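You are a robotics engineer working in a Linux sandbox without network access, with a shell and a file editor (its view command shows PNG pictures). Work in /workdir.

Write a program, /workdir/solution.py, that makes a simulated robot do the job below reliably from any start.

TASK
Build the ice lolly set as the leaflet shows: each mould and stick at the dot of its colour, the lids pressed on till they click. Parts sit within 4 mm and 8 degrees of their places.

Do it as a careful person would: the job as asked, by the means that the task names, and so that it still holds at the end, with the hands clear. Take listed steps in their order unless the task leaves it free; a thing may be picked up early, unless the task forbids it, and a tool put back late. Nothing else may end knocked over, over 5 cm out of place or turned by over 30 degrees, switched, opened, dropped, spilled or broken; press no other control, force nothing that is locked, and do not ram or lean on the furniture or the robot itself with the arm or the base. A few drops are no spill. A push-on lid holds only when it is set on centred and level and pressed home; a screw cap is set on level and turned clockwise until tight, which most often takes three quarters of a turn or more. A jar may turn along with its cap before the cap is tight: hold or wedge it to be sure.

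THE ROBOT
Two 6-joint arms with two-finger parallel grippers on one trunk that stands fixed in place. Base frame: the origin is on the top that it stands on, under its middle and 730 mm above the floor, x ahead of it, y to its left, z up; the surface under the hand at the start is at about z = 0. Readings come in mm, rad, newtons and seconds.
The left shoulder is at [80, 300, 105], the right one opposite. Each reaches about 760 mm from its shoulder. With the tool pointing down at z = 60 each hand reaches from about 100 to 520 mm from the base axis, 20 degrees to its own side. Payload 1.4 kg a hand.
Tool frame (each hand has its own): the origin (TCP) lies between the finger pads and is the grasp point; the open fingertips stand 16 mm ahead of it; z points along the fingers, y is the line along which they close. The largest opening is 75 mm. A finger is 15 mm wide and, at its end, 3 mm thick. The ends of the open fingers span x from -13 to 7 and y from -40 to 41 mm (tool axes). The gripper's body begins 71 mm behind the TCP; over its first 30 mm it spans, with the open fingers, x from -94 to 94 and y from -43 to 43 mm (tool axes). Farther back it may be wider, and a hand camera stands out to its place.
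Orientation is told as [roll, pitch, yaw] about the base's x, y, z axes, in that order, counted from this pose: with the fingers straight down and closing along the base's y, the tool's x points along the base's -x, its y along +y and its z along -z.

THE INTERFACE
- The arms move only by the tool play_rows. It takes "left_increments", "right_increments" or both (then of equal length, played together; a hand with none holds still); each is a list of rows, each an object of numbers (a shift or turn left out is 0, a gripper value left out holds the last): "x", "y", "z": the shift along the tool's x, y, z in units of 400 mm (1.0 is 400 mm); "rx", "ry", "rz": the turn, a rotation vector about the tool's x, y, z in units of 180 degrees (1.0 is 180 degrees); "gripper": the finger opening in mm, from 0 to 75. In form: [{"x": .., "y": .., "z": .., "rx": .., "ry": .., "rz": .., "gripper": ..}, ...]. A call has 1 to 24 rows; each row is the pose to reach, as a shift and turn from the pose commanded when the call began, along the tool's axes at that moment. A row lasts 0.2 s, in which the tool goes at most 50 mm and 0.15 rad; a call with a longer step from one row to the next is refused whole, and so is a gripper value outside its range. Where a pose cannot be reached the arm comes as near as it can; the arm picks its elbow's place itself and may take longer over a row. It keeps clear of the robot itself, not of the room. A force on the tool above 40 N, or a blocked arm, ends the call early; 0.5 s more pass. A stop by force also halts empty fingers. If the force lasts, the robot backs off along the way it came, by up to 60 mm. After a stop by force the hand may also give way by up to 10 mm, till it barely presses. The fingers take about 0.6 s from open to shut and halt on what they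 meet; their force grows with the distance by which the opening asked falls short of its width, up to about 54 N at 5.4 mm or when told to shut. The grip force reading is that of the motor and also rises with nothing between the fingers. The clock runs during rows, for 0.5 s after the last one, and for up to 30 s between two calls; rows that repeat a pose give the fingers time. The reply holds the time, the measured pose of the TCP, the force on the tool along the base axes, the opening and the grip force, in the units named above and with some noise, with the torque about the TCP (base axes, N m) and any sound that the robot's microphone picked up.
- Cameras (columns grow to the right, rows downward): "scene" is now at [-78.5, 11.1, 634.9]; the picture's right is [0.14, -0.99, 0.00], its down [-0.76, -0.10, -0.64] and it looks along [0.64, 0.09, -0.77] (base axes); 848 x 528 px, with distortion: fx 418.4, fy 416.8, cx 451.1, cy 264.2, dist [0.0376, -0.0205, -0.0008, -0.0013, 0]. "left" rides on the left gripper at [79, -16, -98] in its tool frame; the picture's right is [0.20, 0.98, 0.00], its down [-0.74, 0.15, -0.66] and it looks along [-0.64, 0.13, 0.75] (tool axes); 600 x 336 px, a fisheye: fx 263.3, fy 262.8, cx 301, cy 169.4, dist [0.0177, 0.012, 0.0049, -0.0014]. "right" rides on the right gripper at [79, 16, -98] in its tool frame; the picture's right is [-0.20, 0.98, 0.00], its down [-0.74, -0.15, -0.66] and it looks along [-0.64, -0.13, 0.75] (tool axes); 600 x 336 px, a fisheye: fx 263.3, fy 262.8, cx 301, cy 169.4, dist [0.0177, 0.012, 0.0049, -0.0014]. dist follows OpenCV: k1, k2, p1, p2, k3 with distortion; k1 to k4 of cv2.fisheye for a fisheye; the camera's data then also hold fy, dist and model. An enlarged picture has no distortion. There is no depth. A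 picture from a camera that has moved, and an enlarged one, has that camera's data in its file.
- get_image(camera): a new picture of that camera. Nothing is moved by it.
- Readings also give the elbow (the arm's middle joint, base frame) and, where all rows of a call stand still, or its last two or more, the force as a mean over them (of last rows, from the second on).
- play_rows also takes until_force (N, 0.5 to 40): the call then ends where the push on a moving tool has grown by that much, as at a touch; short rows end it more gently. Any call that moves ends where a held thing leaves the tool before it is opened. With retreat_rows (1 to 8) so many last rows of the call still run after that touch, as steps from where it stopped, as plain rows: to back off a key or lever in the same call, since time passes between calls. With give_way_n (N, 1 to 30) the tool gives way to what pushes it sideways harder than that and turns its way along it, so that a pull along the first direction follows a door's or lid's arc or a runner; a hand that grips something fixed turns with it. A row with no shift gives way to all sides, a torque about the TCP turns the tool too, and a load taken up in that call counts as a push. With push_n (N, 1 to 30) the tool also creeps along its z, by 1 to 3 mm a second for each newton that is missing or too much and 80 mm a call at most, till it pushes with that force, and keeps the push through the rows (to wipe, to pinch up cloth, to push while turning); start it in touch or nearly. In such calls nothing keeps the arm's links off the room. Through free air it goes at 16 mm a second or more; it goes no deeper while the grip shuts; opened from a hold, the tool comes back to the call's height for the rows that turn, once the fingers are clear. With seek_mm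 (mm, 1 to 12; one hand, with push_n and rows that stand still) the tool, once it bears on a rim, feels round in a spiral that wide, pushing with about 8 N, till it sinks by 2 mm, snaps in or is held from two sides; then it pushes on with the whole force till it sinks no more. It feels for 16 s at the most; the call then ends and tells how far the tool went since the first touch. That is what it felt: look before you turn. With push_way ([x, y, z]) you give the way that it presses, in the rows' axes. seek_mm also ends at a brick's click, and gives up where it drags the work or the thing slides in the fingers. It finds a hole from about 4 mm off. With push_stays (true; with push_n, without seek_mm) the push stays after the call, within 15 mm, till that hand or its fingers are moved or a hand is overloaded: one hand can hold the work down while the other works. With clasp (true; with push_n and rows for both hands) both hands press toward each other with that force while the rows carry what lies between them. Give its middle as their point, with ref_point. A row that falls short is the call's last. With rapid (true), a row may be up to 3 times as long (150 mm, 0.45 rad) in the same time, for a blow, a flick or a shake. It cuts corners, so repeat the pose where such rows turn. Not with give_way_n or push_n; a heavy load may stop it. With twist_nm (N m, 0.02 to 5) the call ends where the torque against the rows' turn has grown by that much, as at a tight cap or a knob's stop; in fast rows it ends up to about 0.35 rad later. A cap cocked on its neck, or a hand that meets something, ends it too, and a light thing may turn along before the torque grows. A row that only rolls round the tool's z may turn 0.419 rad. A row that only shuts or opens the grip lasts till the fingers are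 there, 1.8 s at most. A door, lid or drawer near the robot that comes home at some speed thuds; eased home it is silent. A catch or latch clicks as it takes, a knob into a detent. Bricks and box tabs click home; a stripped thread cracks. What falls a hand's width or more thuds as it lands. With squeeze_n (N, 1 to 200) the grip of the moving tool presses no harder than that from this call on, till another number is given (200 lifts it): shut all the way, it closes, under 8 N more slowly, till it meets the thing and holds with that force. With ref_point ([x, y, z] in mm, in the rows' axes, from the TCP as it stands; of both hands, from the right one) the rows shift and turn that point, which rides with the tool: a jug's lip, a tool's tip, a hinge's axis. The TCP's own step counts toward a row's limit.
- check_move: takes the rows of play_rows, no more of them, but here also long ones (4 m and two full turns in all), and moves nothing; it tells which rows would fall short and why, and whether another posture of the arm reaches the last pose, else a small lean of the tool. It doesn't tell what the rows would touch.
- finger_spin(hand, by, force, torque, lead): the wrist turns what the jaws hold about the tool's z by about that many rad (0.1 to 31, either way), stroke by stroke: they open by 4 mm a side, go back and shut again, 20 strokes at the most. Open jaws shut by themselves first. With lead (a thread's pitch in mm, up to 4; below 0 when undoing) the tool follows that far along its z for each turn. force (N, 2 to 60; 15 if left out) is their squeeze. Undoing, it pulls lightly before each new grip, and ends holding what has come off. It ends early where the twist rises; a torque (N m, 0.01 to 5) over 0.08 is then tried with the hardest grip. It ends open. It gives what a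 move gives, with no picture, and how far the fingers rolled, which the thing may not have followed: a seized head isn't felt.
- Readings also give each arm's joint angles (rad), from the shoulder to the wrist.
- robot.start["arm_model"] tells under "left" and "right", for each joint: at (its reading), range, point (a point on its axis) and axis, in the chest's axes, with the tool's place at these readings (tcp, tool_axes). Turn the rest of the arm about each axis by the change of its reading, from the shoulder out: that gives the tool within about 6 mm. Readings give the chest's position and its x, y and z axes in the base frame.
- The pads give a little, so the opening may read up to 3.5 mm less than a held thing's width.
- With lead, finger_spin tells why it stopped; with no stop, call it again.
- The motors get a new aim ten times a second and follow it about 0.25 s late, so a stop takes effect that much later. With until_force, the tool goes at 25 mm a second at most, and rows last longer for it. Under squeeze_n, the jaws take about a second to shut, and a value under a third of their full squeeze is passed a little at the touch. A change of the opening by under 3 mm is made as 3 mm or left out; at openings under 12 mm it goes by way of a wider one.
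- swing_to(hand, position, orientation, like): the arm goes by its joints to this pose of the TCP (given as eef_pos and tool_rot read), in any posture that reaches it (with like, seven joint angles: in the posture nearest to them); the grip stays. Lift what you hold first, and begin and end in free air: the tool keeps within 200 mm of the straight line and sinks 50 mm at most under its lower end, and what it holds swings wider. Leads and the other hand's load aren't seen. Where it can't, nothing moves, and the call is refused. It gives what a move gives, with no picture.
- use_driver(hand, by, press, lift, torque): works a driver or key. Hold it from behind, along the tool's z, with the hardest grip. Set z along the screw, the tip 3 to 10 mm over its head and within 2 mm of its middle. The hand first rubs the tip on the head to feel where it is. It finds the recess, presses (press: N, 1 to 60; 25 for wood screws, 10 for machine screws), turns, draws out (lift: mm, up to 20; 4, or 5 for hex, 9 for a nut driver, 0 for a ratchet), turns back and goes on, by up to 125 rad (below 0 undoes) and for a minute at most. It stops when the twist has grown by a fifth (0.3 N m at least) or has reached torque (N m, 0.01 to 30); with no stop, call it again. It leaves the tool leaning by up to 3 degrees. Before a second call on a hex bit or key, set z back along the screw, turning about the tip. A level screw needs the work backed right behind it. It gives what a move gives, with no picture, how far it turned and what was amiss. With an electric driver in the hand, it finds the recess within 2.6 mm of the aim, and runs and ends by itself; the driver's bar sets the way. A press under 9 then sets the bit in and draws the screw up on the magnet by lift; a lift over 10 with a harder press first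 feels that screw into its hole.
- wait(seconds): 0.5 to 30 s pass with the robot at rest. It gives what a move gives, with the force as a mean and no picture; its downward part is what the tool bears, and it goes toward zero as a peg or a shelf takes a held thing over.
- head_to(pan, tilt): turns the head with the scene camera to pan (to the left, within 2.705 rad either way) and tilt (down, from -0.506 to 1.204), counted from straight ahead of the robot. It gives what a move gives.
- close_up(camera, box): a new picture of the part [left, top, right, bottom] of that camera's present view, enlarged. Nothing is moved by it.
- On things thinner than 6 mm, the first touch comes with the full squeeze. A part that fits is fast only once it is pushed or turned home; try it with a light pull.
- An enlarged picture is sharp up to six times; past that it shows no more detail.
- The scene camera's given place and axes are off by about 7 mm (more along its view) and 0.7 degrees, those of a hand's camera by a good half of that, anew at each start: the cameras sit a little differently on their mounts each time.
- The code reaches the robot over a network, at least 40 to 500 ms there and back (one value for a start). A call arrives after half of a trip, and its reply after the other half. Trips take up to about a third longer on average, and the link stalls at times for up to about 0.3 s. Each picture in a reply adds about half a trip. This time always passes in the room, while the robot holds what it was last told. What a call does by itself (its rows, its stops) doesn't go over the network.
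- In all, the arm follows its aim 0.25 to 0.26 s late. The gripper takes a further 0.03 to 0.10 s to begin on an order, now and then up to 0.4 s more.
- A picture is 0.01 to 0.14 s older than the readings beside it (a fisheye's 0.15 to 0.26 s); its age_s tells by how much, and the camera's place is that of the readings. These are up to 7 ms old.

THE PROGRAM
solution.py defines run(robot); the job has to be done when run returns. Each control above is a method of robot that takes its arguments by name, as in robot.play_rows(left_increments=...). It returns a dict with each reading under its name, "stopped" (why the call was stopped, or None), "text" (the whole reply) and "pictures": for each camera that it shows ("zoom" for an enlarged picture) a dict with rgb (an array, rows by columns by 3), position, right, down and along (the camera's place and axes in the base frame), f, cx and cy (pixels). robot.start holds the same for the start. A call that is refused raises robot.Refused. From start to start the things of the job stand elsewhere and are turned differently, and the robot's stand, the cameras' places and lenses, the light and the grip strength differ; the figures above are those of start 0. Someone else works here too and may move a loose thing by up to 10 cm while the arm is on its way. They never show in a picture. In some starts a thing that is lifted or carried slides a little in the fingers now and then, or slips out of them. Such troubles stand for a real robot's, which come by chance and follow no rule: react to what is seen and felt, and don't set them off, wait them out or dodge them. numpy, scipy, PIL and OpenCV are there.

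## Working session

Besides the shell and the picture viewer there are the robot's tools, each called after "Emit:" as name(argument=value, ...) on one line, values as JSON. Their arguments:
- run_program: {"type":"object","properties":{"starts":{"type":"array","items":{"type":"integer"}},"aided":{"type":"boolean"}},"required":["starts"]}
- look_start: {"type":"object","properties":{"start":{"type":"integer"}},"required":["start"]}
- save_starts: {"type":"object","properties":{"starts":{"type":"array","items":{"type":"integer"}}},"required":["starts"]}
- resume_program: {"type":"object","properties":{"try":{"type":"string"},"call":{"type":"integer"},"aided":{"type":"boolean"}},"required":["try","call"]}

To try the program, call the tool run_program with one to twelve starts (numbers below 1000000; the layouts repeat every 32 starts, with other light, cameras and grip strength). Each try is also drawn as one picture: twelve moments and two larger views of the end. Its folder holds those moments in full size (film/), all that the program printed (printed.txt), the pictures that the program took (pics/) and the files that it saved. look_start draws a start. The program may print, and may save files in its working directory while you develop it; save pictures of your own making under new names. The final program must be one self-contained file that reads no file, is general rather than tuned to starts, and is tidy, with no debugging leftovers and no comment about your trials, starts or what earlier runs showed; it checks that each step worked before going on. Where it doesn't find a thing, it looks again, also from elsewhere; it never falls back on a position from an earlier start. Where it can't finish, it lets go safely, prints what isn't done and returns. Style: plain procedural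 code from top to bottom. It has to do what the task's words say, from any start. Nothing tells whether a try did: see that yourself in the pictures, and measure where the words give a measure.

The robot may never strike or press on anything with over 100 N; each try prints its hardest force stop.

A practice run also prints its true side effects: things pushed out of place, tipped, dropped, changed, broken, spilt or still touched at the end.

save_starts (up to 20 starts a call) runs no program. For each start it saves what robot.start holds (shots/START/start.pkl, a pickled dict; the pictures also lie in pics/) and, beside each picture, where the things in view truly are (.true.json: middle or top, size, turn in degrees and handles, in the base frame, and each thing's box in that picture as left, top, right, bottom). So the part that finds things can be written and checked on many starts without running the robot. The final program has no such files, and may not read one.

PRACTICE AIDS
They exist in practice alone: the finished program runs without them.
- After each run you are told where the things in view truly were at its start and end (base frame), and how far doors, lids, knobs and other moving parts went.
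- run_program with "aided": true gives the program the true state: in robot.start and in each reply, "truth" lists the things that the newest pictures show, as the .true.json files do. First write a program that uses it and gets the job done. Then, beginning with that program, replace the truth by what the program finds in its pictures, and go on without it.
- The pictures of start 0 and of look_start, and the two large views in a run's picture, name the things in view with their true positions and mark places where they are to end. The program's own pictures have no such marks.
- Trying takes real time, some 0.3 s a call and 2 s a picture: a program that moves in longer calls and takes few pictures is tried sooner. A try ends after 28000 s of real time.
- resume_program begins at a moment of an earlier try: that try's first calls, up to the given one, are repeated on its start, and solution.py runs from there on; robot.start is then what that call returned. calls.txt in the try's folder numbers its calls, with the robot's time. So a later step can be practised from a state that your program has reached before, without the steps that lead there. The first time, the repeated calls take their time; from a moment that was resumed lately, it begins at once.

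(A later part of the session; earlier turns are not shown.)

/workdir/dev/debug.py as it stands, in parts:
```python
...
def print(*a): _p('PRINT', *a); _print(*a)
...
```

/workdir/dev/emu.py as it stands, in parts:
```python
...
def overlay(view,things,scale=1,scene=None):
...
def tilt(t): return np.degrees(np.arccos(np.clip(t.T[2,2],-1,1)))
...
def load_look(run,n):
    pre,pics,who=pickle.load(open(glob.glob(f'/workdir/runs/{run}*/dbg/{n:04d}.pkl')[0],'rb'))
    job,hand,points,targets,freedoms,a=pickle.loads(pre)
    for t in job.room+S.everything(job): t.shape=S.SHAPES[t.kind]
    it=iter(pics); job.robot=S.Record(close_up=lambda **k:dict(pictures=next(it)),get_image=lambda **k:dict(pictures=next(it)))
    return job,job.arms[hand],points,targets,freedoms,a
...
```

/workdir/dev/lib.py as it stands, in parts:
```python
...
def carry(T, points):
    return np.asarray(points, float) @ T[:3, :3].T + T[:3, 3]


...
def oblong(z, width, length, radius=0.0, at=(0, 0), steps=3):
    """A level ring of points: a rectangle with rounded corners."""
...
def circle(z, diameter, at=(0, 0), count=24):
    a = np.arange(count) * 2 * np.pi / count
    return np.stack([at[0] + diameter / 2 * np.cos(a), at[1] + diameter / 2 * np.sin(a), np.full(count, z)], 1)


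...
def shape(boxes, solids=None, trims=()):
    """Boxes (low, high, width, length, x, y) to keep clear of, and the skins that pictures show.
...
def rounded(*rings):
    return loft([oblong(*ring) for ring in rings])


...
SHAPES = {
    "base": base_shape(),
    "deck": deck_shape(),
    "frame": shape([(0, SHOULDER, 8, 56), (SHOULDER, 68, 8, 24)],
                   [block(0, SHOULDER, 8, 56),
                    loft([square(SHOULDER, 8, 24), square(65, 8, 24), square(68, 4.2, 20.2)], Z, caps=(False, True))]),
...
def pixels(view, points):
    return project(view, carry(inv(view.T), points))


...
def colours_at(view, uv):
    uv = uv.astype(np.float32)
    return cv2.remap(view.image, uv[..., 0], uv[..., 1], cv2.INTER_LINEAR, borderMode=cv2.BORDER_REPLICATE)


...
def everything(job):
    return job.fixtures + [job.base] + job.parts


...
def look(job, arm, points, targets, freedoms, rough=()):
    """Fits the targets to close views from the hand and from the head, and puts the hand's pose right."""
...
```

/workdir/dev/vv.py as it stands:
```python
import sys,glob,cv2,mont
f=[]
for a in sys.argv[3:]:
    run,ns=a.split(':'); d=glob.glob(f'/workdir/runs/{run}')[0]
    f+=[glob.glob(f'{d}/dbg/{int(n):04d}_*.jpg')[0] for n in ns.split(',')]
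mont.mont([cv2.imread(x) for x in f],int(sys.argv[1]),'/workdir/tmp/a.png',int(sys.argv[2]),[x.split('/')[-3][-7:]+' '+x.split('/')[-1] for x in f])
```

Emit:
run_program(starts=[170])

```text
start 170: the program ran to its end; ended at 736 s after 585 calls; force stops 0; side effects: none; picture: runs/062_start170/film.png
truly, at the start (base frame, mm): lolly stand base middle [378.0, -4.0, 13.0], turned -83.0 degrees; end frame middle [411.0, -310.0, 43.0], turned 1.0 degrees; end frame middle [476.0, -310.0, 43.0], turned 1.0 degrees; mould deck middle [380.0, -215.0, 24.0], turned 1.0 degrees; lolly mould middle [378.0, 460.0, 38.0], turned 137.0 degrees; lolly stick middle [443.0, 294.0, 58.0], turned 0.0 degrees; lolly mould middle [529.0, 453.0, 11.0], turned 70.0 degrees; lolly stick middle [337.0, 294.0, 58.0], turned 0.0 degrees; lolly mould middle [336.0, 368.0, 47.0], turned 0.0 degrees; lolly stick middle [499.0, 294.0, 58.0], turned 0.0 degrees; lolly mould middle [460.0, 457.0, 38.0], turned -44.0 degrees; lolly stick middle [391.0, 294.0, 58.0], turned 0.0 degrees; lolly mould middle [202.0, 411.0, 38.0], turned -154.0 degrees; lolly stick middle [283.0, 294.0, 58.0], turned 0.0 degrees; lolly filler middle [431.0, -418.0, 32.0], turned -8.0 degrees; drip lid middle [336.0, 216.0, 17.0], turned 0.0 degrees
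truly, at the end (base frame, mm): lolly stand base middle [379.0, -4.0, 13.0], turned -83.0 degrees; end frame middle [394.0, -135.0, 46.0], turned 97.0 degrees; end frame middle [363.0, 127.0, 46.0], turned 97.0 degrees; mould deck middle [379.0, -3.0, 65.0], turned -84.0 degrees; lolly mould middle [368.0, 96.0, 50.0], turned 97.0 degrees; lolly stick middle [443.0, 294.0, 58.0], turned 0.0 degrees; lolly mould middle [372.0, 57.0, 50.0], turned -84.0 degrees; lolly stick middle [336.0, 294.0, 58.0], turned 0.0 degrees; lolly mould middle [376.0, 16.0, 50.0], turned -84.0 degrees; lolly stick middle [498.0, 294.0, 58.0], turned 0.0 degrees; lolly mould middle [380.0, -23.0, 50.0], turned -84.0 degrees; lolly stick middle [390.0, 294.0, 58.0], turned 0.0 degrees; lolly mould middle [385.0, -63.0, 50.0], turned -84.0 degrees; lolly stick middle [283.0, 294.0, 58.0], turned 0.0 degrees; lolly filler middle [431.0, -418.0, 32.0], turned -8.0 degrees; drip lid middle [336.0, 216.0, 17.0], turned 0.0 degrees
Trying again: the purple mould does not go in
Trying again: the purple mould does not go in
Trying again: the purple mould does not go in
seated 8 calls 585 real 667
```

```bash
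cd /workdir; grep -n "PLAN\|PRINT\|PLACED\|FAILED" runs/062_start170/log.txt | cut -c1-230
```

```text
62:[82 133s 103r] PLAN blue frame [ 478.  -306.1   43. ] yaw 1.1 tilt 0.0 m 0.98/152 x -132 right cost 1.4 skew 0 tilt 31 ['56 [-5.5  0.  47.2] [ 0.5  0.  -0.9]'] 
98:[116 168s 133r] PLACED blue frame [362.1 130.7  45.8] yaw -262.6 tilt 0.3 m 0.97/201 off [-0.2 -0.1 -0.2]
99:[118 168s 136r] PLAN blue frame [ 412.7 -307.    43. ] yaw 1.3 tilt 0.0 m 0.98/138 x 132 right cost 0.9 skew 0 tilt 15 ['8 [ 0.   2.5 58.5] [ 0.  -0.3 -1. ]'] 
127:[145 201s 163r] PLACED blue frame [ 393.6 -131.5   46.2] yaw -263.2 tilt 0.1 m 0.98/225 off [-0.1 -0.3  0.2]
128:[147 201s 166r] PLAN blue deck [ 377.2 -210.5   24. ] yaw 1.4 tilt 0.0 m 0.88/1349 x 0 right cost 1.6 skew 0 tilt 17 ['17 [ 0.  -5.6 14.8] [ 0.   0.3 -1. ]'] 
165:[181 237s 197r] PLACED blue deck [378.6  -0.8  64.8] yaw -83.0 tilt 0.1 m 0.98/2151 off [ 0.2  0.5 -0.2]
166:[183 237s 199r] PLAN purple mould [200.  413.8  37.5] yaw 26.6 tilt 0.0 m 0.98/176 x 60 left cost 2.9 skew 0 tilt 25 ['22 [ 0.  -2.3 77.7] [ 0.   0.4 -0.9]'] 
228:[248 320s 279r] FAILED purple mould [385.  -59.7 124.6] yaw -83.1 tilt 0.3 m 0.97/104 off [-0.4 -0.2 75.1]
229:[248 320s 279r] PRINT Trying again: the purple mould does not go in
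288:[312 386s 349r] FAILED purple mould [386.1 -60.8 124.3] yaw -83.2 tilt 0.2 m 0.93/103 off [ 0.8  0.7 74.8]
289:[312 386s 349r] PRINT Trying again: the purple mould does not go in
340:[368 445s 408r] FAILED purple mould [386.5 -60.2 124.6] yaw -83.2 tilt 0.1 m 0.93/107 off [ 0.2  1.2 75.1]
341:[368 445s 408r] PRINT Trying again: the purple mould does not go in
355:[385 476s 444r] PLAN purple mould [239.5 -37.2  36.7] yaw -229.1 tilt 0.7 m 0.91/283 x 60 right cost 2.2 skew 0 tilt 26 ['40 [-3.9  0.  80.3] [ 0.4  0.  -0.9]'] 
391:[416 513s 473r] PLACED purple mould [386.6 -62.4  49.9] yaw -263.3 tilt 2.4 m 0.73/256 off [2.4 0.8 0.4]
392:[418 513s 476r] PLAN red mould [334.4 371.7  46.5] yaw 0.9 tilt 0.0 m 1.00/167 x -20 left cost 2.2 skew 0 tilt 25 ['40 [-6.3  0.  77. ] [ 0.4  0.  -0.9]'] 
428:[449 551s 509r] PLACED red mould [376.7  18.8  49.4] yaw -82.9 tilt 0.6 m 0.78/275 off [ 0.7  0.8 -0.1]
429:[451 551s 512r] PLAN yellow mould [457.3 460.7  37.5] yaw -224.0 tilt 0.0 m 0.94/178 x 20 left cost 3.9 skew 0 tilt 54 ['22 [ 0.  11.6 73.9] [ 0.  -0.8 -0.6]'] 
466:[487 600s 553r] PLACED yellow mould [380.6 -20.7  49.7] yaw -261.6 tilt 0.4 m 0.92/148 off [ 0.4 -0.1  0.2]
467:[489 600s 558r] PLAN green mould [375.3 463.5  37.5] yaw -222.5 tilt 0.0 m 0.94/200 x -100 left cost 4.3 skew 0 tilt 58 ['22 [ 0.  10.1 72. ] [ 0.  -0.8 -0.5]'] 
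513:[536 664s 609r] PLACED green mould [365.4  99.3  49.6] yaw -261.8 tilt 0.1 m 0.80/140 off [-0.6 -0.7  0.1]
514:[538 664s 613r] PLAN orange mould [526.1 456.6  10.6] yaw 70.5 tilt 87.0 m 0.90/255 x -60 left cost 7.1 skew 1 tilt 20 ['35 [-11.1   0.   11.7] [1.  0.  0.3]', '40 [ 8.3  0.  78.1] [-0.5  0.  -0.9]'] meet
562:[585 736s 667r] PLACED orange mould [371.7  60.4  49.2] yaw -83.6 tilt 0.4 m 0.85/220 off [-1.3  0.8 -0.3]
565:[585 736s 667r] PRINT seated 8 calls 585 real 667
```

```bash
cd /workdir; sed -n '166,392p' runs/062_start170/log.txt | grep -v "      reach" | cut -c1-210
```

```text
[183 237s 199r] PLAN purple mould [200.  413.8  37.5] yaw 26.6 tilt 0.0 m 0.98/176 x 60 left cost 2.9 skew 0 tilt 25 ['22 [ 0.  -2.3 77.7] [ 0.   0.4 -0.9]'] 
[183 237s 199r]     route right 49 gaps 38 30 30 [ 0.  -0.6  1.2  1.4  0.   0. ]
[184 243s 201r]     route left 51 gaps 24 24 30 [ 0.1 -0.3  2.2  1.4  0.4 -1.1]
[186 249s 203r]     settle (3, 2) x 1 z 114.7 left [ 0.1 -0.1 -0.5] 0.1deg F [0.  1.1 1. ]
[188 249s 205r]   look come_to hand [ 2.5 -2.6 -2.  -0.1 -0.2 -0. ] | [-0.3 -0.4 -0.   0.2 -0.2 -0.4] | mould 0.93/252
[189 250s 205r]     settle (1.5, 3) x 1 z 101.6 left [-0.5 -0.  -0.3] 0.5deg F [ 2.1 -0.6  1.9]
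[190 252s 206r]     settle (1.1, 4) x 1 z 77.6 left [-0.2 -0.  -0.5] 0.1deg F [ 1.  -0.3  1.5]
[191 253s 207r]     fingers 0 45 -> 21.4 41.2
[194 255s 211r]   look see_held hand [ 0.4  0.1 -1.4  0.1 -0.2  0.2] | [ 1.1 -1.7 -0.9 -2.1  0.2 -0.7] | mould 0.83/299
[194 255s 211r]     route left 75 gaps 31 23 23 [-1.1  0.6  1.   1.4  0.4 -2. ]
[198 263s 218r]   stand [-0.2 -0.  -0.   0.  -0.  -0. ] 0.45
[200 263s 221r]   look aim hand [-1.9 -5.2 -1.6  0.7  0.  -0.3] | [-0.4  0.2  1.3 -1.8 -3.9  0.1] [-0.3  0.1  0.   0.  -0.  -0.1] | mould 0.90/83 base 0.77/585 deck 0.98/962
[201 266s 222r]     settle (2, 2) x 1 z 159.1 left [ 0.8 -0.8  3. ] 0.6deg F [ 3.2 -5.3  2. ]
[202 266s 222r]     settle (1.2, 3) x 1 z 150.1 left [0.2 0.1 0.9] 0.0deg F [ 0.  -2.2  1. ]
[204 266s 225r]   look aim hand [ 0.4 -1.  -1.2  0.2  0.1  0.3] | [-0.1  0.   0.2 -0.  -0.1  0. ] [ 0.2 -0.2  0.   0.  -0.  -0. ] | mould 0.87/103 base 0.63/510 deck 0.94/638
[205 268s 225r]     settle (0.9, 7) x 1 z 147.3 left [ 0.4 -0.2  1.6] 0.1deg F [ 1.9 -5.1  1.5]
[207 270s 228r]     settle (1.2, 2) x 2 z 129.8 left [-4.2 -0.8 -7.5] 1.5deg F [-2.   1.8  3.7]
[209 272s 230r]     press 4 moved [-0.8 -1.   1.2] high -19.8 clicks 0
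[211 276s 233r]     press 8 moved [-1.1 -0.3 -0.5] high -20.2 clicks 0
[213 280s 238r]     press 13 moved [-1.2 -0.2 -0.2] high -20.4 clicks 0
[216 282s 241r]   look aim hand [ 0.5 -0.5  0.2  0.1 -0.   0.3] | [-0.1  0.1  0.2  0.1 -0.7  0.2] [ 0.1  0.  -0.   0.  -0.   0. ] | mould 0.93/106 base 0.71/510 deck 0.94/749
[217 283s 242r]     settle (2, 2) x 1 z 159.6 left [-1.  -1.5  1.2] 0.4deg F [ 2.  -5.8  1.4]
[218 284s 242r]     settle (1.2, 3) x 1 z 150.6 left [-0.6 -0.  -0.3] 0.2deg F [ 3.5 -7.3  3. ]
[220 284s 244r]   look aim hand [ 0.1 -0.7 -1.7  0.2  0.   0.1] | [-0.1 -0.   0.1  0.   0.1  0. ] [ 0.  -0.1  0.   0.  -0.  -0. ] | mould 0.90/108 base 0.59/482 deck 0.95/583
[221 286s 245r]     settle (0.9, 7) x 1 z 147.7 left [ 0.6 -0.1 -0.3] 0.1deg F [ 3.9 -6.4  2.6]
[223 288s 247r]     settle (1.2, 2) x 2 z 130.2 left [-5.6 -1.4 -9.4] 1.9deg F [ 0.  -1.9  4.8]
[225 290s 249r]     press 4 moved [0.1 0.3 1.2] high -17.8 clicks 0
[227 294s 252r]     press 8 moved [-1.  -0.7 -0.5] high -18.3 clicks 0
[229 298s 257r]     press 13 moved [-1.5 -0.7  0.2] high -18.2 clicks 0
[232 300s 261r]   look aim hand [-0.9 -1.1  0.2 -0.   0.1  0.1] | [-0.   0.1  0.1 -0.1 -0.4 -0. ] [-0.1  0.2 -0.   0.  -0.   0.1] | mould 0.96/95 base 0.73/501 deck 0.94/693
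[234 302s 262r]     settle (2, 2) x 2 z 159.8 left [0.3 1.7 0.6] 0.2deg F [ 0.   0.3 -0.1]
[235 303s 263r]     settle (1.2, 3) x 1 z 150.8 left [ 1.   0.  -0.2] 0.1deg F [ 3.3 -7.6  1.4]
[237 303s 265r]   look aim hand [ 0.4 -0.6 -0.3  0.2 -0.   0.2] | [-0.  -0.   0.1  0.1 -0.   0. ] [ 0.  -0.1  0.   0.  -0.   0. ] | mould 0.97/104 base 0.61/482 deck 0.95/580
[239 306s 267r]     settle (0.9, 7) x 2 z 147.9 left [0.6 0.2 1.2] 0.1deg F [ 1.3 -4.6  1.7]
[241 308s 268r]     settle (1.2, 2) x 2 z 130.4 left [ -3.3   1.  -10.3] 1.5deg F [-2.5  3.9  2.6]
[243 310s 271r]     press 4 moved [0.1 0.3 0.9] high -17.3 clicks 0
[245 314s 274r]     press 8 moved [-0.8 -0.1  0.3] high -16.9 clicks 0
[247 318s 278r]     press 13 moved [-1.7 -0.1 -0.4] high -17.4 clicks 0
[248 320s 279r] FAILED purple mould [385.  -59.7 124.6] yaw -83.1 tilt 0.3 m 0.97/104 off [-0.4 -0.2 75.1]
[248 320s 279r] PRINT Trying again: the purple mould does not go in
[251 321s 282r]   look see_held hand [ 0.4 -0.7 -0.7  0.1  0.1  0.1] | [ 0.   0.  -0.1  0.   0.3 -0.1] | mould 0.95/104
[251 321s 282r]     route left 2 gaps 21 21 22 [-1.1  0.6  1.   1.4  0.5 -2. ]
[254 323s 285r]   stand [ 0.2  0.6 -0.  -0.   0.  -0.2] 0.51
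[256 323s 287r]   look aim hand [-0.9 -3.7 -1.6  0.7 -0.2 -0. ] | [ 0.3 -0.2 -0.6 -0.1  1.4 -0.5] [-0.4 -0.3  0.   0.  -0.   0.2] | mould 0.89/82 base 0.75/492 deck 0.95/749
[257 325s 288r]     settle (2, 2) x 1 z 159.1 left [-0.6  0.7 -0. ] 0.3deg F [-2.7  9.1 -4.2]
[260 328s 289r]     settle (1.2, 3) x 3 z 150.1 left [ 0.  -0.8  1.6] 0.3deg F [ 1.3 -5.8  0.4]
[262 328s 291r]   look aim hand [-0.2 -1.6 -1.1  0.3  0.3  0. ] | [-0.   0.   0.   0.   0.2 -0. ] [ 0.2 -0.1  0.   0.  -0.  -0. ] | mould 0.90/103 base 0.58/555 deck 0.93/640
[264 331s 293r]     settle (0.9, 7) x 2 z 147.1 left [ 0.2  0.6 -0.8] 0.2deg F [ 1.2 -4.1  1.6]
[266 333s 294r]     settle (1.2, 2) x 2 z 129.6 left [-1.3  0.3 -8.6] 1.1deg F [-3.   2.   2.4]
[268 335s 297r]     press 4 moved [-1.  -0.5  0.7] high -19.2 clicks 0
[270 338s 300r]     press 8 moved [-1.2 -0.3 -0.7] high -19.9 clicks 0
[272 343s 305r]     press 13 moved [-0.1  0.5 -0.5] high -20.5 clicks 0
[275 344s 308r]   look aim hand [ 0.5 -1.3  0.9 -0.   0.   0.2] | [-0.1  0.1  0.3  0.  -0.8  0.2] [-0. -0. -0.  0. -0.  0.] | mould 0.93/89 base 0.68/570 deck 0.95/772
[276 346s 309r]     settle (2, 2) x 1 z 159.4 left [-0.8 -1.6  1.8] 0.7deg F [ 2.7 -6.2  2.8]
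[277 347s 309r]     settle (1.2, 3) x 1 z 150.4 left [-0.1  0.  -0.5] 0.2deg F [ 2.4 -5.3  1.5]
[279 347s 311r]   look aim hand [-0.  -0.7 -1.8  0.2  0.1  0. ] | [ 0.   0.  -0.1  0.   0.   0. ] [ 0.1 -0.1  0.   0.  -0.  -0. ] | mould 0.94/106 base 0.64/562 deck 0.91/637
[280 348s 312r]     settle (0.9, 7) x 1 z 147.4 left [-0.2  0.6 -0.5] 0.2deg F [ 1.5 -3.5  1.6]
[282 351s 314r]     settle (1.2, 2) x 2 z 129.9 left [ -3.4   0.8 -10.2] 1.4deg F [-2.2  2.8  3.4]
[284 353s 316r]     press 4 moved [0.1 0.2 1. ] high -17.3 clicks 0
[286 356s 319r]     press 8 moved [-0.3  0.5 -0.3] high -17.7 clicks 0
[288 360s 324r]     press 13 moved [-1.4 -0.6 -0. ] high -17.6 clicks 0
[291 362s 327r]   look aim hand [-0.1 -1.3  0.4  0.1  0.1  0.1] | [ 0.  -0.   0.   0.   0.3 -0. ] [-0.1  0.2 -0.   0.  -0.   0. ] | mould 0.91/83 base 0.73/501 deck 0.93/729
[292 364s 328r]     settle (2, 2) x 1 z 159.4 left [0.1 0.5 0.8] 0.2deg F [ 1.4 -5.3  1.7]
[294 366s 330r]     settle (1.2, 3) x 2 z 150.4 left [-0.2  0.8  0.3] 0.1deg F [-0.4 -1.9 -0.1]
[296 366s 332r]   look aim hand [-0.1 -0.7 -1.1  0.1  0.1  0.1] | [-0.   0.   0.1 -0.  -0.2  0.1] [ 0. -0.  0.  0. -0. -0.] | mould 0.93/103 base 0.64/571 deck 0.91/649
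[303 373s 336r]     settle (0.9, 7) x 7 z 147.5 left [ 0.3  0.2 -0.8] 0.1deg F [ 0.2  0.3 -0.7]
[305 375s 338r]     settle (1.2, 2) x 2 z 130.0 left [ -3.6   0.2 -10.2] 1.6deg F [ 0.1 -3.   6.7]
[307 377s 340r]     press 4 moved [ 0.2 -0.   1.1] high -17.1 clicks 0
[309 380s 343r]     press 8 moved [-1.4 -1.   0. ] high -17.1 clicks 0
[311 385s 348r]     press 13 moved [-1.9  0.1 -0.7] high -17.9 clicks 0
[312 386s 349r] FAILED purple mould [386.1 -60.8 124.3] yaw -83.2 tilt 0.2 m 0.93/103 off [ 0.8  0.7 74.8]
[312 386s 349r] PRINT Trying again: the purple mould does not go in
[315 388s 352r]   look see_held hand [ 0.3 -0.6 -0.2  0.1  0.1  0.1] | [-0.2  0.1  0.5  0.1 -1.3  0.5] | mould 0.98/104
[315 388s 352r]     route left 2 gaps 21 21 23 [-1.1  0.6  1.   1.4  0.5 -1.9]
[318 389s 355r]   stand [ 0.  0. -0.  0. -0.  0.] 0.43
[320 389s 357r]   look aim hand [-1.  -3.9 -2.3  0.7 -0.2 -0. ] | [ 0.2 -0.1 -0.5 -0.1  0.6 -0.3] [-0.2 -0.1  0.   0.  -0.  -0. ] | mould 0.95/74 base 0.75/465 deck 0.93/654
[321 392s 358r]     settle (2, 2) x 1 z 159.5 left [ 0.4 -0.2  0.3] 0.3deg F [-1.8  3.7 -1.6]
[323 394s 359r]     settle (1.2, 3) x 2 z 150.5 left [-0.4 -1.1 -0.4] 0.2deg F [-2.6  6.9 -3.8]
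[325 394s 361r]   look aim hand [-0.5 -2.   0.2  0.1  0.1  0.1] | [-0.1  0.1  0.1  0.   0.1 -0. ] [ 0.1  0.1 -0.   0.  -0.   0. ] | mould 0.94/84 base 0.62/490 deck 0.94/592
[326 395s 362r]     settle (0.9, 7) x 1 z 147.6 left [ 0.2 -0.7  0.3] 0.2deg F [ 2.1 -6.1  1.5]
[328 397s 363r]     settle (1.2, 2) x 2 z 130.1 left [-2.6  0.  -7.4] 1.2deg F [-0.9  1.5  3.2]
[330 400s 365r]     press 4 moved [ 0.3 -0.1  1.5] high -19.6 clicks 0
[332 403s 369r]     press 8 moved [-1.5 -0.2 -0.5] high -20.1 clicks 0
[334 407s 373r]     press 13 moved [-2.1  0.1 -0.3] high -20.4 clicks 0
[337 409s 376r]   look aim hand [-0.7 -1.9 -0.6  0.1  0.1 -0. ] | [ 0.1 -0.  -0.2 -0.1  0.6 -0.3] [-0.   0.1  0.   0.  -0.   0. ] | mould 0.92/74 base 0.72/497 deck 0.95/699
[338 410s 377r]     settle (2, 2) x 1 z 159.4 left [0.6 0.3 1.3] 0.2deg F [ 2.3 -7.2  2.1]
[339 411s 378r]     settle (1.2, 3) x 1 z 150.4 left [ 0.5  0.6 -0.9] 0.1deg F [ 1.7 -6.6  2. ]
[341 411s 381r]   look aim hand [ 0.1 -0.9 -1.4  0.1  0.1  0.1] | [-0.  0. -0.  0.  0.  0.] [ 0.1 -0.1  0.   0.  -0.  -0. ] | mould 0.94/104 base 0.63/515 deck 0.93/627
[343 414s 382r]     settle (0.9, 7) x 2 z 147.4 left [0.8 0.2 0.3] 0.3deg F [ 1.6 -5.5  1.3]
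[345 416s 384r]     settle (1.2, 2) x 2 z 129.9 left [-0.4  1.3 -7.8] 1.1deg F [-2.6  2.7  2.4]
[347 418s 386r]     press 4 moved [-0.2  0.3  0.4] high -20.2 clicks 0
[349 421s 389r]     press 8 moved [-0.2  0.1  0.1] high -20.1 clicks 0
[351 426s 391r]     press 13 moved [-2.4 -0.4 -0.2] high -20.3 clicks 0
[354 427s 394r]   look aim hand [ 0.5 -0.6  0.6  0.1 -0.   0.2] | [-0.1  0.   0.1  0.1 -0.   0.1] [ 0. -0. -0.  0. -0.  0.] | mould 0.93/105 base 0.68/544 deck 0.94/700
[355 429s 395r]     settle (2, 2) x 1 z 159.6 left [-0.6 -0.3  1.2] 0.1deg F [ 2.1 -4.9  0.4]
[356 430s 395r]     settle (1.2, 3) x 1 z 150.6 left [-0.6 -0.3 -0.8] 0.2deg F [ 0.5 -0.1 -0.1]
[358 430s 397r]   look aim hand [ 0.1 -0.6 -1.   0.1  0.1  0.1] | [-0.  0.  0. -0.  0.  0.] [ 0.1 -0.1  0.   0.  -0.  -0. ] | mould 0.93/107 base 0.60/541 deck 0.91/621
[359 432s 397r]     settle (0.9, 7) x 1 z 147.6 left [-0.7 -0.  -0.3] 0.2deg F [ 2.1 -4.3  1.4]
[361 434s 399r]     settle (1.2, 2) x 2 z 130.1 left [ -5.4   0.8 -10.3] 1.9deg F [-0.6 -1.6  5. ]
[363 436s 400r]     press 4 moved [-0.4 -0.4  1.3] high -16.9 clicks 0
[365 439s 403r]     press 8 moved [-1.4  0.3 -0.1] high -17.0 clicks 0
[367 444s 407r]     press 13 moved [-0.5 -0.1 -0.2] high -17.1 clicks 0
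[368 445s 408r] FAILED purple mould [386.5 -60.2 124.6] yaw -83.2 tilt 0.1 m 0.93/107 off [ 0.2  1.2 75.1]
[368 445s 408r] PRINT Trying again: the purple mould does not go in
[371 447s 411r]   look see_held hand [ 0.3 -0.5 -0.7  0.1  0.1  0.2] | [-0.1  0.   0.1  0.   0.  -0. ] | mould 0.92/104
[371 447s 422r]     route left 116 gaps 21 21 47 [-0.7  0.3  1.6  1.2 -0.5  1.5]
[376 470s 436r]     settle (1.5, 3) x 3 z 83.7 left [-1.8  0.9 -1.1] 0.4deg F [ 3.  -2.1  1. ]
[379 473s 438r]     settle (1, 3) x 3 z 75.7 left [-0.9  0.6 -2.4] 0.4deg F [-2.3  1.9  2.5]
[380 475s 439r]     fingers 31.0 -> 31.2 0.0
[383 476s 441r]   look leave hand [-0.6 -1.8  5.9 -0.1 -0.2  0.1] | [ 0.1 -7.6 -0.8 -0.1 -0.7  1. ] | mould 0.91/283
[385 476s 444r] PLAN purple mould [239.5 -37.2  36.7] yaw -229.1 tilt 0.7 m 0.91/283 x 60 right cost 2.2 skew 0 tilt 26 ['40 [-3.9  0.  80.3] [ 0.4  0.  -0.9]'] 
[385 476s 444r]     route left 49 gaps 28 28 28 [ 0.  -0.6  1.2  1.4  0.   0. ]
[386 483s 446r]     route right 50 gaps 24 24 35 [ 0.6  0.1  1.9  1.2  0.5 -1.5]
[388 488s 448r]     settle (3, 2) x 1 z 116.5 left [-1.   0.9 -2.2] 0.3deg F [0.  0.1 1.2]
[390 488s 449r]   look come_to hand [ 2.7 -0.8 -2.   0.7  0.6  0.1] | [ 0.4 -0.4  0.1 -0.5 -0.7  0.3] | mould 0.86/323
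[392 491s 450r]     settle (1.5, 3) x 2 z 103.7 left [-0.5 -0.2  0.1] 0.2deg F [ 3.1  0.4 -0.1]
[394 493s 451r]     settle (1.1, 4) x 2 z 79.7 left [ 0.1 -0.1  0.7] 0.1deg F [-2.2 -1.5  0. ]
[395 495s 452r]     fingers 0 45 -> 39.2 40.8
[398 497s 455r]   look see_held hand [ 0.9  1.1 -0.1 -0.4 -0.4 -0.1] | [-0.4 -1.   0.3  0.2  1.6  0.1] | mould 0.85/254
[398 497s 456r]     route right 24 gaps 45 24 24 [ 0.4  0.2  1.5  1.3  0.4 -1.8]
[401 500s 460r]   stand [ 0.   0.1 -0.   0.   0.   0. ] 0.49
[403 500s 462r]   look aim hand [ 1.5 -0.  -0.5 -0.4  0.1 -0. ] | [-0.1  0.  -0.2 -0.   1.2 -0. ] [-0.1 -0.1  0.   0.  -0.   0.1] | mould 0.83/260 base 0.81/642 deck 0.98/1248
[404 503s 463r]     settle (2, 2) x 1 z 162.2 left [ 0.4  0.1 -1. ] 0.2deg F [-0.7 -0.8  0.9]
[405 504s 464r]     settle (1.2, 3) x 1 z 153.2 left [0.9 0.  0.1] 0.0deg F [-0.8  0.   1.6]
[407 504s 466r]   look aim hand [-0.1  0.9  1.   0.   0.   0.1] | [-0.1 -0.   0.1  0.   0.   0. ] [ 0.1  0.1  0.   0.  -0.   0. ] | mould 0.79/307 base 0.66/693 deck 0.98/1198
[408 506s 467r]     settle (0.9, 7) x 1 z 150.2 left [-0.3 -0.3 -1.3] 0.1deg F [-1.5  0.7  1.8]
[409 507s 468r]     settle (1.2, 2) x 1 z 132.7 left [-0.3 -0.1 -0.4] 0.3deg F [0.3 0.1 1.5]
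[410 508s 468r]     settle (1.2, 2) x 1 z 119.7 left [ 0.1  0.4 -1.5] 0.1deg F [-0.3  0.3  1.4]
[411 509s 469r]     settle (1.2, 2) x 1 z 106.7 left [ 0.3  0.6 -0.6] 0.1deg F [-0.7 -1.3  3.1]
[412 510s 470r]     settle (1.2, 2) x 1 z 90.7 left [-0.2  0.5 -1.4] 0.1deg F [ 0.5 -0.1  2.3]
[413 511s 470r]     fingers 49.0 -> 49.2 0.0
[416 513s 473r]   look place hand [ 0.1  0.5  0.1 -0.1 -0.2  0.1] | [ 0.5 -1.8  0.4 -2.3 -0.6 -0.2] | mould 0.73/256 deck 0.98/1229
[416 513s 473r] PLACED purple mould [386.6 -62.4  49.9] yaw -263.3 tilt 2.4 m 0.73/256 off [2.4 0.8 0.4]
[418 513s 476r] PLAN red mould [334.4 371.7  46.5] yaw 0.9 tilt 0.0 m 1.00/167 x -20 left cost 2.2 skew 0 tilt 25 ['40 [-6.3  0.  77. ] [ 0.4  0.  -0.9]'] 
```

```bash
cd /workdir; python3 dev/vv.py 2 900 062_start170:194,200,204,220,341,383
```

```text
(no output)
```

View /workdir/tmp/a.png

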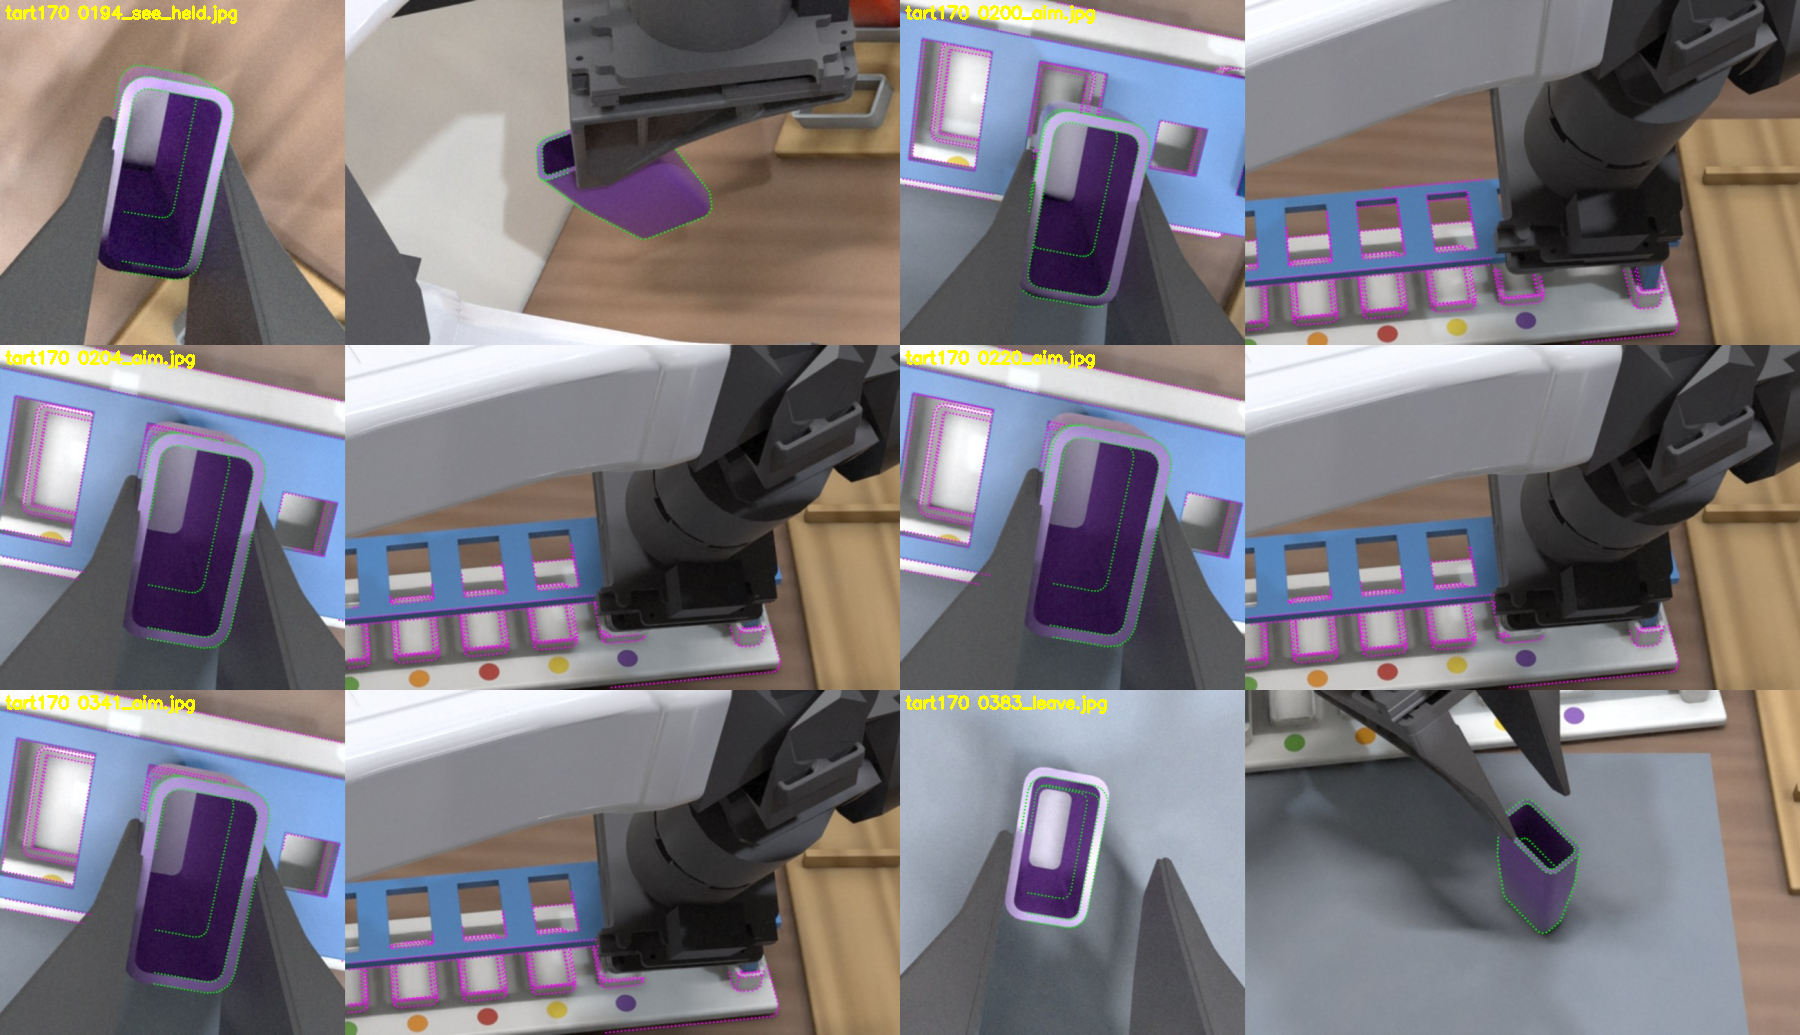

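```bash
cd /workdir; cat dev/emu.py; sed -n 120,160p dev/debug.py
```

```text
import pickle,numpy as np,cv2,sys,time,os,json
os.system('cat /workdir/src/p*.py > /workdir/dev/lib.py') if not os.environ.get('NOBUILD') else 0
import lib as S, mont
np.set_printoptions(precision=1,suppress=True,linewidth=170)
class Emu:
    def __init__(s,run):
        s.L=pickle.load(open(run+'/log.pkl','rb')); s.start=s.L[0]['start']; s.wide=s.L[1]['pic']; s.tiles=[l['pic'] for l in s.L[4:]]; s.n=0
    def get_image(s,camera): return dict(pictures={camera:s.wide})
    def close_up(s,camera,box):
        s.n+=1; v=S.Record(lens=s.wide,T=np.eye(4)); r=S.sight_line(v,np.array([box[:2],box[2:]],float)); r=r[:,:2]/r[:,2:]
        f=min(848/(r[1,0]-r[0,0]),527/(r[1,1]-r[0,1])); c=np.array([424,263.5])-f*r.mean(0)
        u,w=np.meshgrid(np.arange(848.),np.arange(527.)); P=np.stack([(u-c[0])/f,(w-c[1])/f,u*0+1],-1)
        uv=S.project(v,P).astype(np.float32); out=ref=cv2.remap(s.wide['rgb'],uv[...,0],uv[...,1],cv2.INTER_CUBIC); best=np.zeros(u.shape)
        for t in s.tiles:
            uv=S.project(S.Record(lens=t),P).astype(np.float32); m=np.minimum(np.minimum(uv[...,0],846-uv[...,0]),np.minimum(uv[...,1],525-uv[...,1]))
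            if (m>best).any():
                im=cv2.remap(t['rgb'],uv[...,0],uv[...,1],cv2.INTER_CUBIC); g=ref[m>0].mean()/im[m>0].mean()
                out=np.where((m>best)[...,None],np.clip(im*g,0,255),out); best=np.maximum(m,best)
        return dict(pictures=dict(zoom=dict({k:s.wide[k] for k in('position','right','down','along')},rgb=out.astype(np.uint8),f=f,cx=c[0],cy=c[1])))
def newjob(e):
    job=S.Record(robot=e,arms={h:S.new_arm(e.start,h) for h in S.SIDE},white={},lenses={},scene_mount=np.eye(4),parts=[],fixtures=[],room=[S.thing('table',T=np.eye(4)),S.thing('trunk',T=np.eye(4))])
    for h,a in job.arms.items(): S.note_tool(a,S.read_tool(e.L[1]['r'],h))
    return job
def overlay(view,things,scale=1,scene=None):
    im=cv2.resize((255*np.clip(view.image/np.percentile(view.image,99.5),0,1)**.75).astype(np.uint8)[...,::-1],None,fx=scale,fy=scale,interpolation=cv2.INTER_CUBIC)
    for t in things:
        if len(t.shape.edges): P=S.edge_points(view,t,[x for x in scene or things if x.kind not in('wall','table','trunk')],3).uv
        else:
            for o in S.outlines(view,t) if t.kind not in('wall','table','trunk') else []: cv2.polylines(im,[np.int32(o*scale)],True,(255,255,0),1)
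            P=S.pixels(view,S.carry(t.T,np.outer(np.arange(-600,600,10),S.Y))) if t.kind=='wall' else []
        for u,v in P: cv2.circle(im,(int(((u+.5)*scale-.5)*16),int(((v+.5)*scale-.5)*16)),10,(0,0,255),-1,cv2.LINE_AA,4)
    return im
def tilt(t): return np.degrees(np.arccos(np.clip(t.T[2,2],-1,1)))
def say(t): return f"{t.colour} {t.kind} {S.middle_of(t)} yaw {np.degrees(S.heading(t.T[:3,1]))-90:.0f} tilt {tilt(t):.0f} m {getattr(t,'match',0):.2f} seen {getattr(t,'seen',0):.0f}"
import glob
def load_look(run,n):
    pre,pics,who=pickle.load(open(glob.glob(f'/workdir/runs/{run}*/dbg/{n:04d}.pkl')[0],'rb'))
    job,hand,points,targets,freedoms,a=pickle.loads(pre)
    for t in job.room+S.everything(job): t.shape=S.SHAPES[t.kind]
    it=iter(pics); job.robot=S.Record(close_up=lambda **k:dict(pictures=next(it)),get_image=lambda **k:dict(pictures=next(it)))
    return job,job.arms[hand],points,targets,freedoms,a
def read_pic(f):
    p=json.load(open(f[:-3]+'json')); p={k:(np.array(v) if isinstance(v,list) else v) for k,v in p.items()}; p['rgb']=cv2.imread(f)[...,::-1].copy(); return p
def load_job(run,n):
    job=pickle.load(open(glob.glob(f'/workdir/runs/{run}*/job_{n}.pkl')[0],'rb'))
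    for t in job.room+S.everything(job): t.shape=S.SHAPES[t.kind]
    return job
def why_not(job,item,hand,skew=S.UPRIGHT,top=12):
    arm=job.arms[hand]; g=S.grips_of(item.kind); tools=item.T@g.tools@skew
    ang=S.link_angles(arm,tools); room=S.joint_room(ang-arm.zero); rows=[]
    ok=np.flatnonzero((room>0.04)&(tools[:,2,2]<=0))
    obs=S.obstacles(job,item)
    for k in ok:
        parts=S.arm_parts(arm,arm.fix@S.link_poses(ang[k],hand),g.widths[k]+S.SPARE)[:5]
        G=np.array([[S.clearance(S.balls_of(p),[o]) for o in obs]+[4*S.clearance(S.balls_of(p),[item])-2] for p in parts])
        i,j=np.unravel_index(G.argmin(),G.shape)
        rows.append((G.min(),f"{parts[i].kind} vs {(obs+[item])[j].colour} {(obs+[item])[j].kind}",g.widths[k],g.tools[k][:3,3],np.round(tools[k][:3,2],2),np.round(ang[k],2),G.min(1)))
    rows.sort(key=lambda r:-r[0])
    print(len(ok),'reachable')
    for r in rows[:top]: print(f'{r[0]:.1f}',*r[1:])
def pic_index(run):
    calls=[int(l.split()[0]) for l in open(f'/workdir/runs/{run}/calls.txt') if l[0].isdigit() and l.split()[3] in('close_up','get_image')]
    pics=sorted((f for f in glob.glob(f'/workdir/runs/{run}/pics/*.png') if '/000_' not in f),key=lambda f:int(f.split('/')[-1].split('_')[0]))
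    assert len(calls)==len(pics),(len(calls),len(pics))
    return dict(zip(calls,pics))
def call_pics(run):
    d=glob.glob(f'/workdir/runs/{run}*')[0]
    calls=[int(l.split()[0]) for l in open(d+'/calls.txt') if l.split()[-1] in('get_image','close_up')]
    fs=sorted([f for f in glob.glob(d+'/pics/*.png') if not os.path.basename(f).startswith('000')],key=lambda f:int(os.path.basename(f).split('_')[0]))
    assert len(fs)==len(calls),(len(fs),len(calls))
    return dict(zip(calls,fs))
    robot = _Robot(robot)
    try:
        if _CFG.get('resume'):
            job = _load(_CFG['resume']); job.robot = robot; _G.n = int(_CFG['resume'].split('_')[-1][:-4])
            if _CFG.get('exp'): exec(open(_CFG['exp']).read(), globals()); experiment(job)
            else: build(job); finish(job)
        else: _run(robot)
    except SystemError: pass
    except Exception: print(_tb.format_exc()[-700:])
    finally:
        _p('END', _tb.format_exc()[-1500:])
        if _G.job: print('seated', sum(t.seat is not None for t in _G.job.parts), 'calls', _G.n, f'real {_tm.time()-_G.t0:.0f}')
```

```bash
cd /workdir/dev; cat > g1.py <<'E'
from emu import *
import re
out=[]
for d in sorted(glob.glob('/workdir/runs/059*')+glob.glob('/workdir/runs/062*')+glob.glob('/workdir/runs/056*')):
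    run=os.path.basename(d)
    for l in open(d+'/log.txt'):
        m=re.match(r'\[(\d+) .*look (come_to|leave) .*\| mould (\S+)/',l)
        if not m: continue
        n=int(m[1])
        try: job,arm,points,targets,fr,a=load_look(run,n)
        except Exception as e: continue
        it=targets[0]
        cam=S.carry(S.inv(it.T),(arm.T@arm.mount)[:3,3])
        if it.T[2,2]>0.99 and abs(cam[0])<22 and abs(cam[1])<45:
            views=S.look(job,arm,points,targets,fr,*a)
            v=views[0]
            # rectify onto the floor plane
            g=np.stack(np.meshgrid(np.arange(-12,12,.1),np.arange(-22,22,.1)),-1); P=np.concatenate([g,np.full(g.shape[:2]+(1,),2.2)],-1)
            im=S.colours_at(v,S.pixels(v,S.carry(it.T,P)))
            im=np.uint8(255*np.clip(im/np.percentile(im,99),0,1)**.7)[...,::-1].copy()
            for u,w,_ in S.oblong(0,12,29,2): cv2.circle(im,(int((u+12)*10),int((w+22)*10)),2,(255,255,0),-1)
            cv2.putText(im,f'{run[-3:]}:{n} {cam[0]:.0f},{cam[1]:.0f}',(2,14),0,.5,(255,255,255),1)
            out.append(im)
    if len(out)>=21: break
out=out[:21]
while len(out)%7: out.append(0*out[0])
cv2.imwrite('/workdir/tmp/a.png',np.vstack([np.hstack(out[i:i+7]) for i in range(0,len(out),7)]))
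E
python3 g1.py
```

```text
(no output)
```

View /workdir/tmp/a.png

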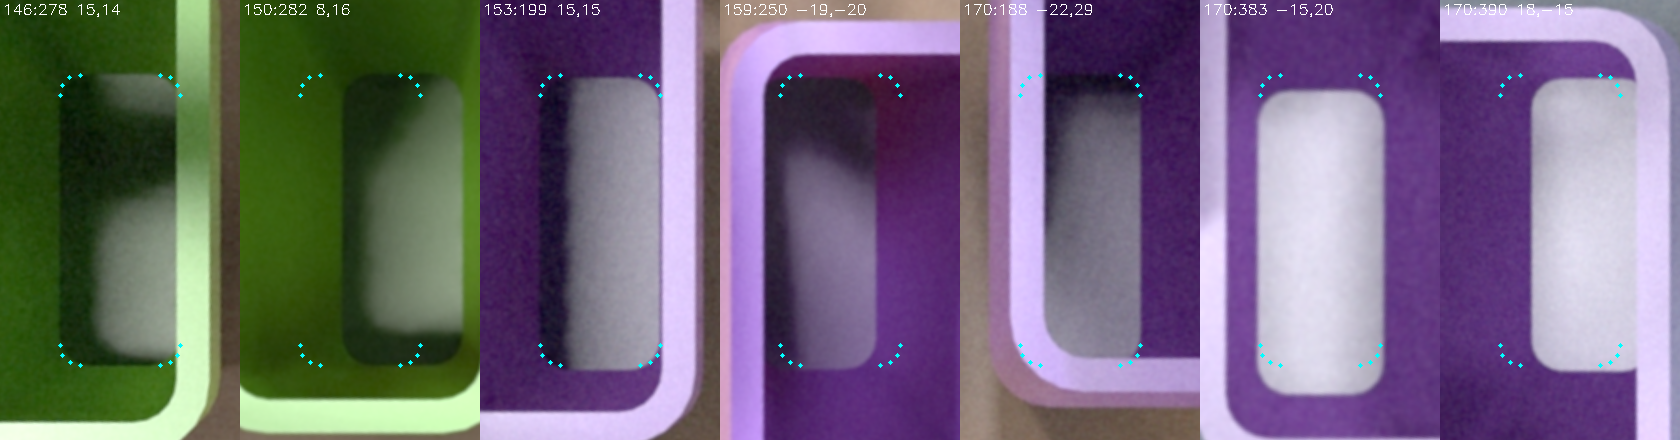

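```bash
cd /workdir/dev; cat > g2.py <<'E'
from emu import *
import re
old=S.SHAPES['mould']
new=S.shape([(0, 20, 19, 36), (20, 75, 22, 40)],[S.rounded((0, 16, 33, 4), (44, 22, 40, 4.7), (75, 22, 40, 4.7), (75, 17.5, 35.5, 2.8),(44, 17.5, 35.5, 2.8),(2.2,12,29,2.5))])
R=[]
for d in sorted(glob.glob('/workdir/runs/059*')+glob.glob('/workdir/runs/062*')+glob.glob('/workdir/runs/056*')):
    run=os.path.basename(d)
    for l in open(d+'/log.txt'):
        m=re.match(r'\[(\d+) .*look (come_to|leave) .*\| mould (\S+)/',l)
        if not m: continue
        n=int(m[1]); row=[]
        for sh in (old,new):
            S.SHAPES['mould']=sh
            try: job,arm,points,targets,fr,a=load_look(run,n)
            except Exception as e: break
            it=targets[0]
            cam=S.carry(S.inv(it.T),(arm.T@arm.mount)[:3,3])
            if not(it.T[2,2]>0.9999 and abs(cam[0])<45 and abs(cam[1])<80): break
            S.look(job,arm,points,targets,fr,*a); row+=[tilt(it),it.match,it.support/it.seen]
        if len(row)==6: print(run[-3:],n,cam,np.round(np.array(row)*(1,100,100,1,100,100),1)); R.append(row)
print(np.mean(R,0)*100)
E
python3 g2.py
```

```text
146 278 [ 15.2  13.9 235. ] [  0.2  98.9 197.5   0.2  98.9 190.2]
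148 299 [ 42.1  25.2 227.7] [  0.4  95.6 203.4   0.3  95.5 188.9]
150 282 [  7.8  16.3 233.7] [  2.7  96.8 183.6   0.   99.5 174.4]
153 199 [ 14.7  15.2 237.9] [  0.2  99.1 208.3   0.1 100.  201.9]
159 250 [-18.7 -19.9 244.2] [  1.7  97.6 193.    1.1  97.6 184.3]
180 297 [ 38.4  22.1 233.6] [  0.2  94.5 180.2   0.2  94.5 178. ]
170 188 [-21.6  28.9 231.8] [  0.3  93.4 208.5   0.3  93.4 202.8]
170 383 [-14.7  19.6 237.6] [  0.7  90.5 151.7   0.7  90.  150.5]
170 390 [ 18.1 -15.2 239.4] [  1.6  85.8 162.4   0.5  94.8 178.2]
[ 88.2  94.7 187.6  39.6  96.  183.2]
```

```bash
cd /workdir/dev; cat > g3.py <<'E'
from emu import *
import re
old=S.SHAPES['mould']
new=S.shape([(0, 20, 19, 36), (20, 75, 22, 40)],[S.rounded((0, 16, 33, 4), (44, 22, 40, 4.7), (75, 22, 40, 4.7), (75, 17.5, 35.5, 2.8),(44, 17.5, 35.5, 2.8),(2.2,12,29,2.5))])
ims=[];N=0
for d in sorted(glob.glob('/workdir/runs/059*')+glob.glob('/workdir/runs/062*')+glob.glob('/workdir/runs/056*')):
    run=os.path.basename(d)
    for l in open(d+'/log.txt'):
        m=re.match(r'\[(\d+) .*look (aim|see_held) .*\| mould (\S+)/',l)
        if not m: continue
        n=int(m[1]); row=[];pics=[]
        if run=='062_start170' and 230<n<372: continue
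        for sh in (old,new):
            S.SHAPES['mould']=sh
            try: job,arm,points,targets,fr,a=load_look(run,n)
            except Exception as e: break
            it=targets[0]
            cam=S.carry(S.inv(it.T),(arm.T@arm.mount)[:3,3])
            if not(cam[2]>75 and abs(cam[0])<35 and abs(cam[1])<65): break
            views=S.look(job,arm,points,targets,fr,*a); row.append((it.T[:3,3].copy(),it.match,it.support/it.seen))
            pics.append(cv2.resize(overlay(views[0],[it],1,S.everything(job)),(400,400)))
        if len(row)==2:
            N+=1; dd=row[1][0]-row[0][0]
            if S.norm(dd)>0.8:
                print(run[-3:],n,m[2],cam,dd,f'{row[0][1]:.2f} {row[1][1]:.2f}'); cv2.putText(pics[0],f'{run[-3:]}:{n}',(2,20),0,.7,(0,255,255),2); ims+=pics
print(N)
ims=ims[:16]
while len(ims)%4: ims.append(0*ims[0])
cv2.imwrite('/workdir/tmp/a.png',np.vstack([np.hstack(ims[i:i+4]) for i in range(0,len(ims),4)]))
E
python3 g3.py
```

```text
150 294 aim [ 16.6  16.3 196.1] [-0.1 -3.7  0.3] 0.55 0.72
150 298 aim [ 16.9  17.6 196.2] [-0.2 -3.4  0. ] 0.54 0.77
153 205 see_held [ 14.5  15.3 199.6] [0.  3.1 0.2] 0.87 0.87
153 262 see_held [ 10.8  14.7 199.4] [-1.3  0.2  0.1] 0.83 0.78
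170 200 aim [-15.5  28.5 193.3] [5.  3.1 1.1] 0.90 0.86
170 216 aim [-12.7  19.9 196.9] [1.  0.1 0.2] 0.93 0.89
32
```

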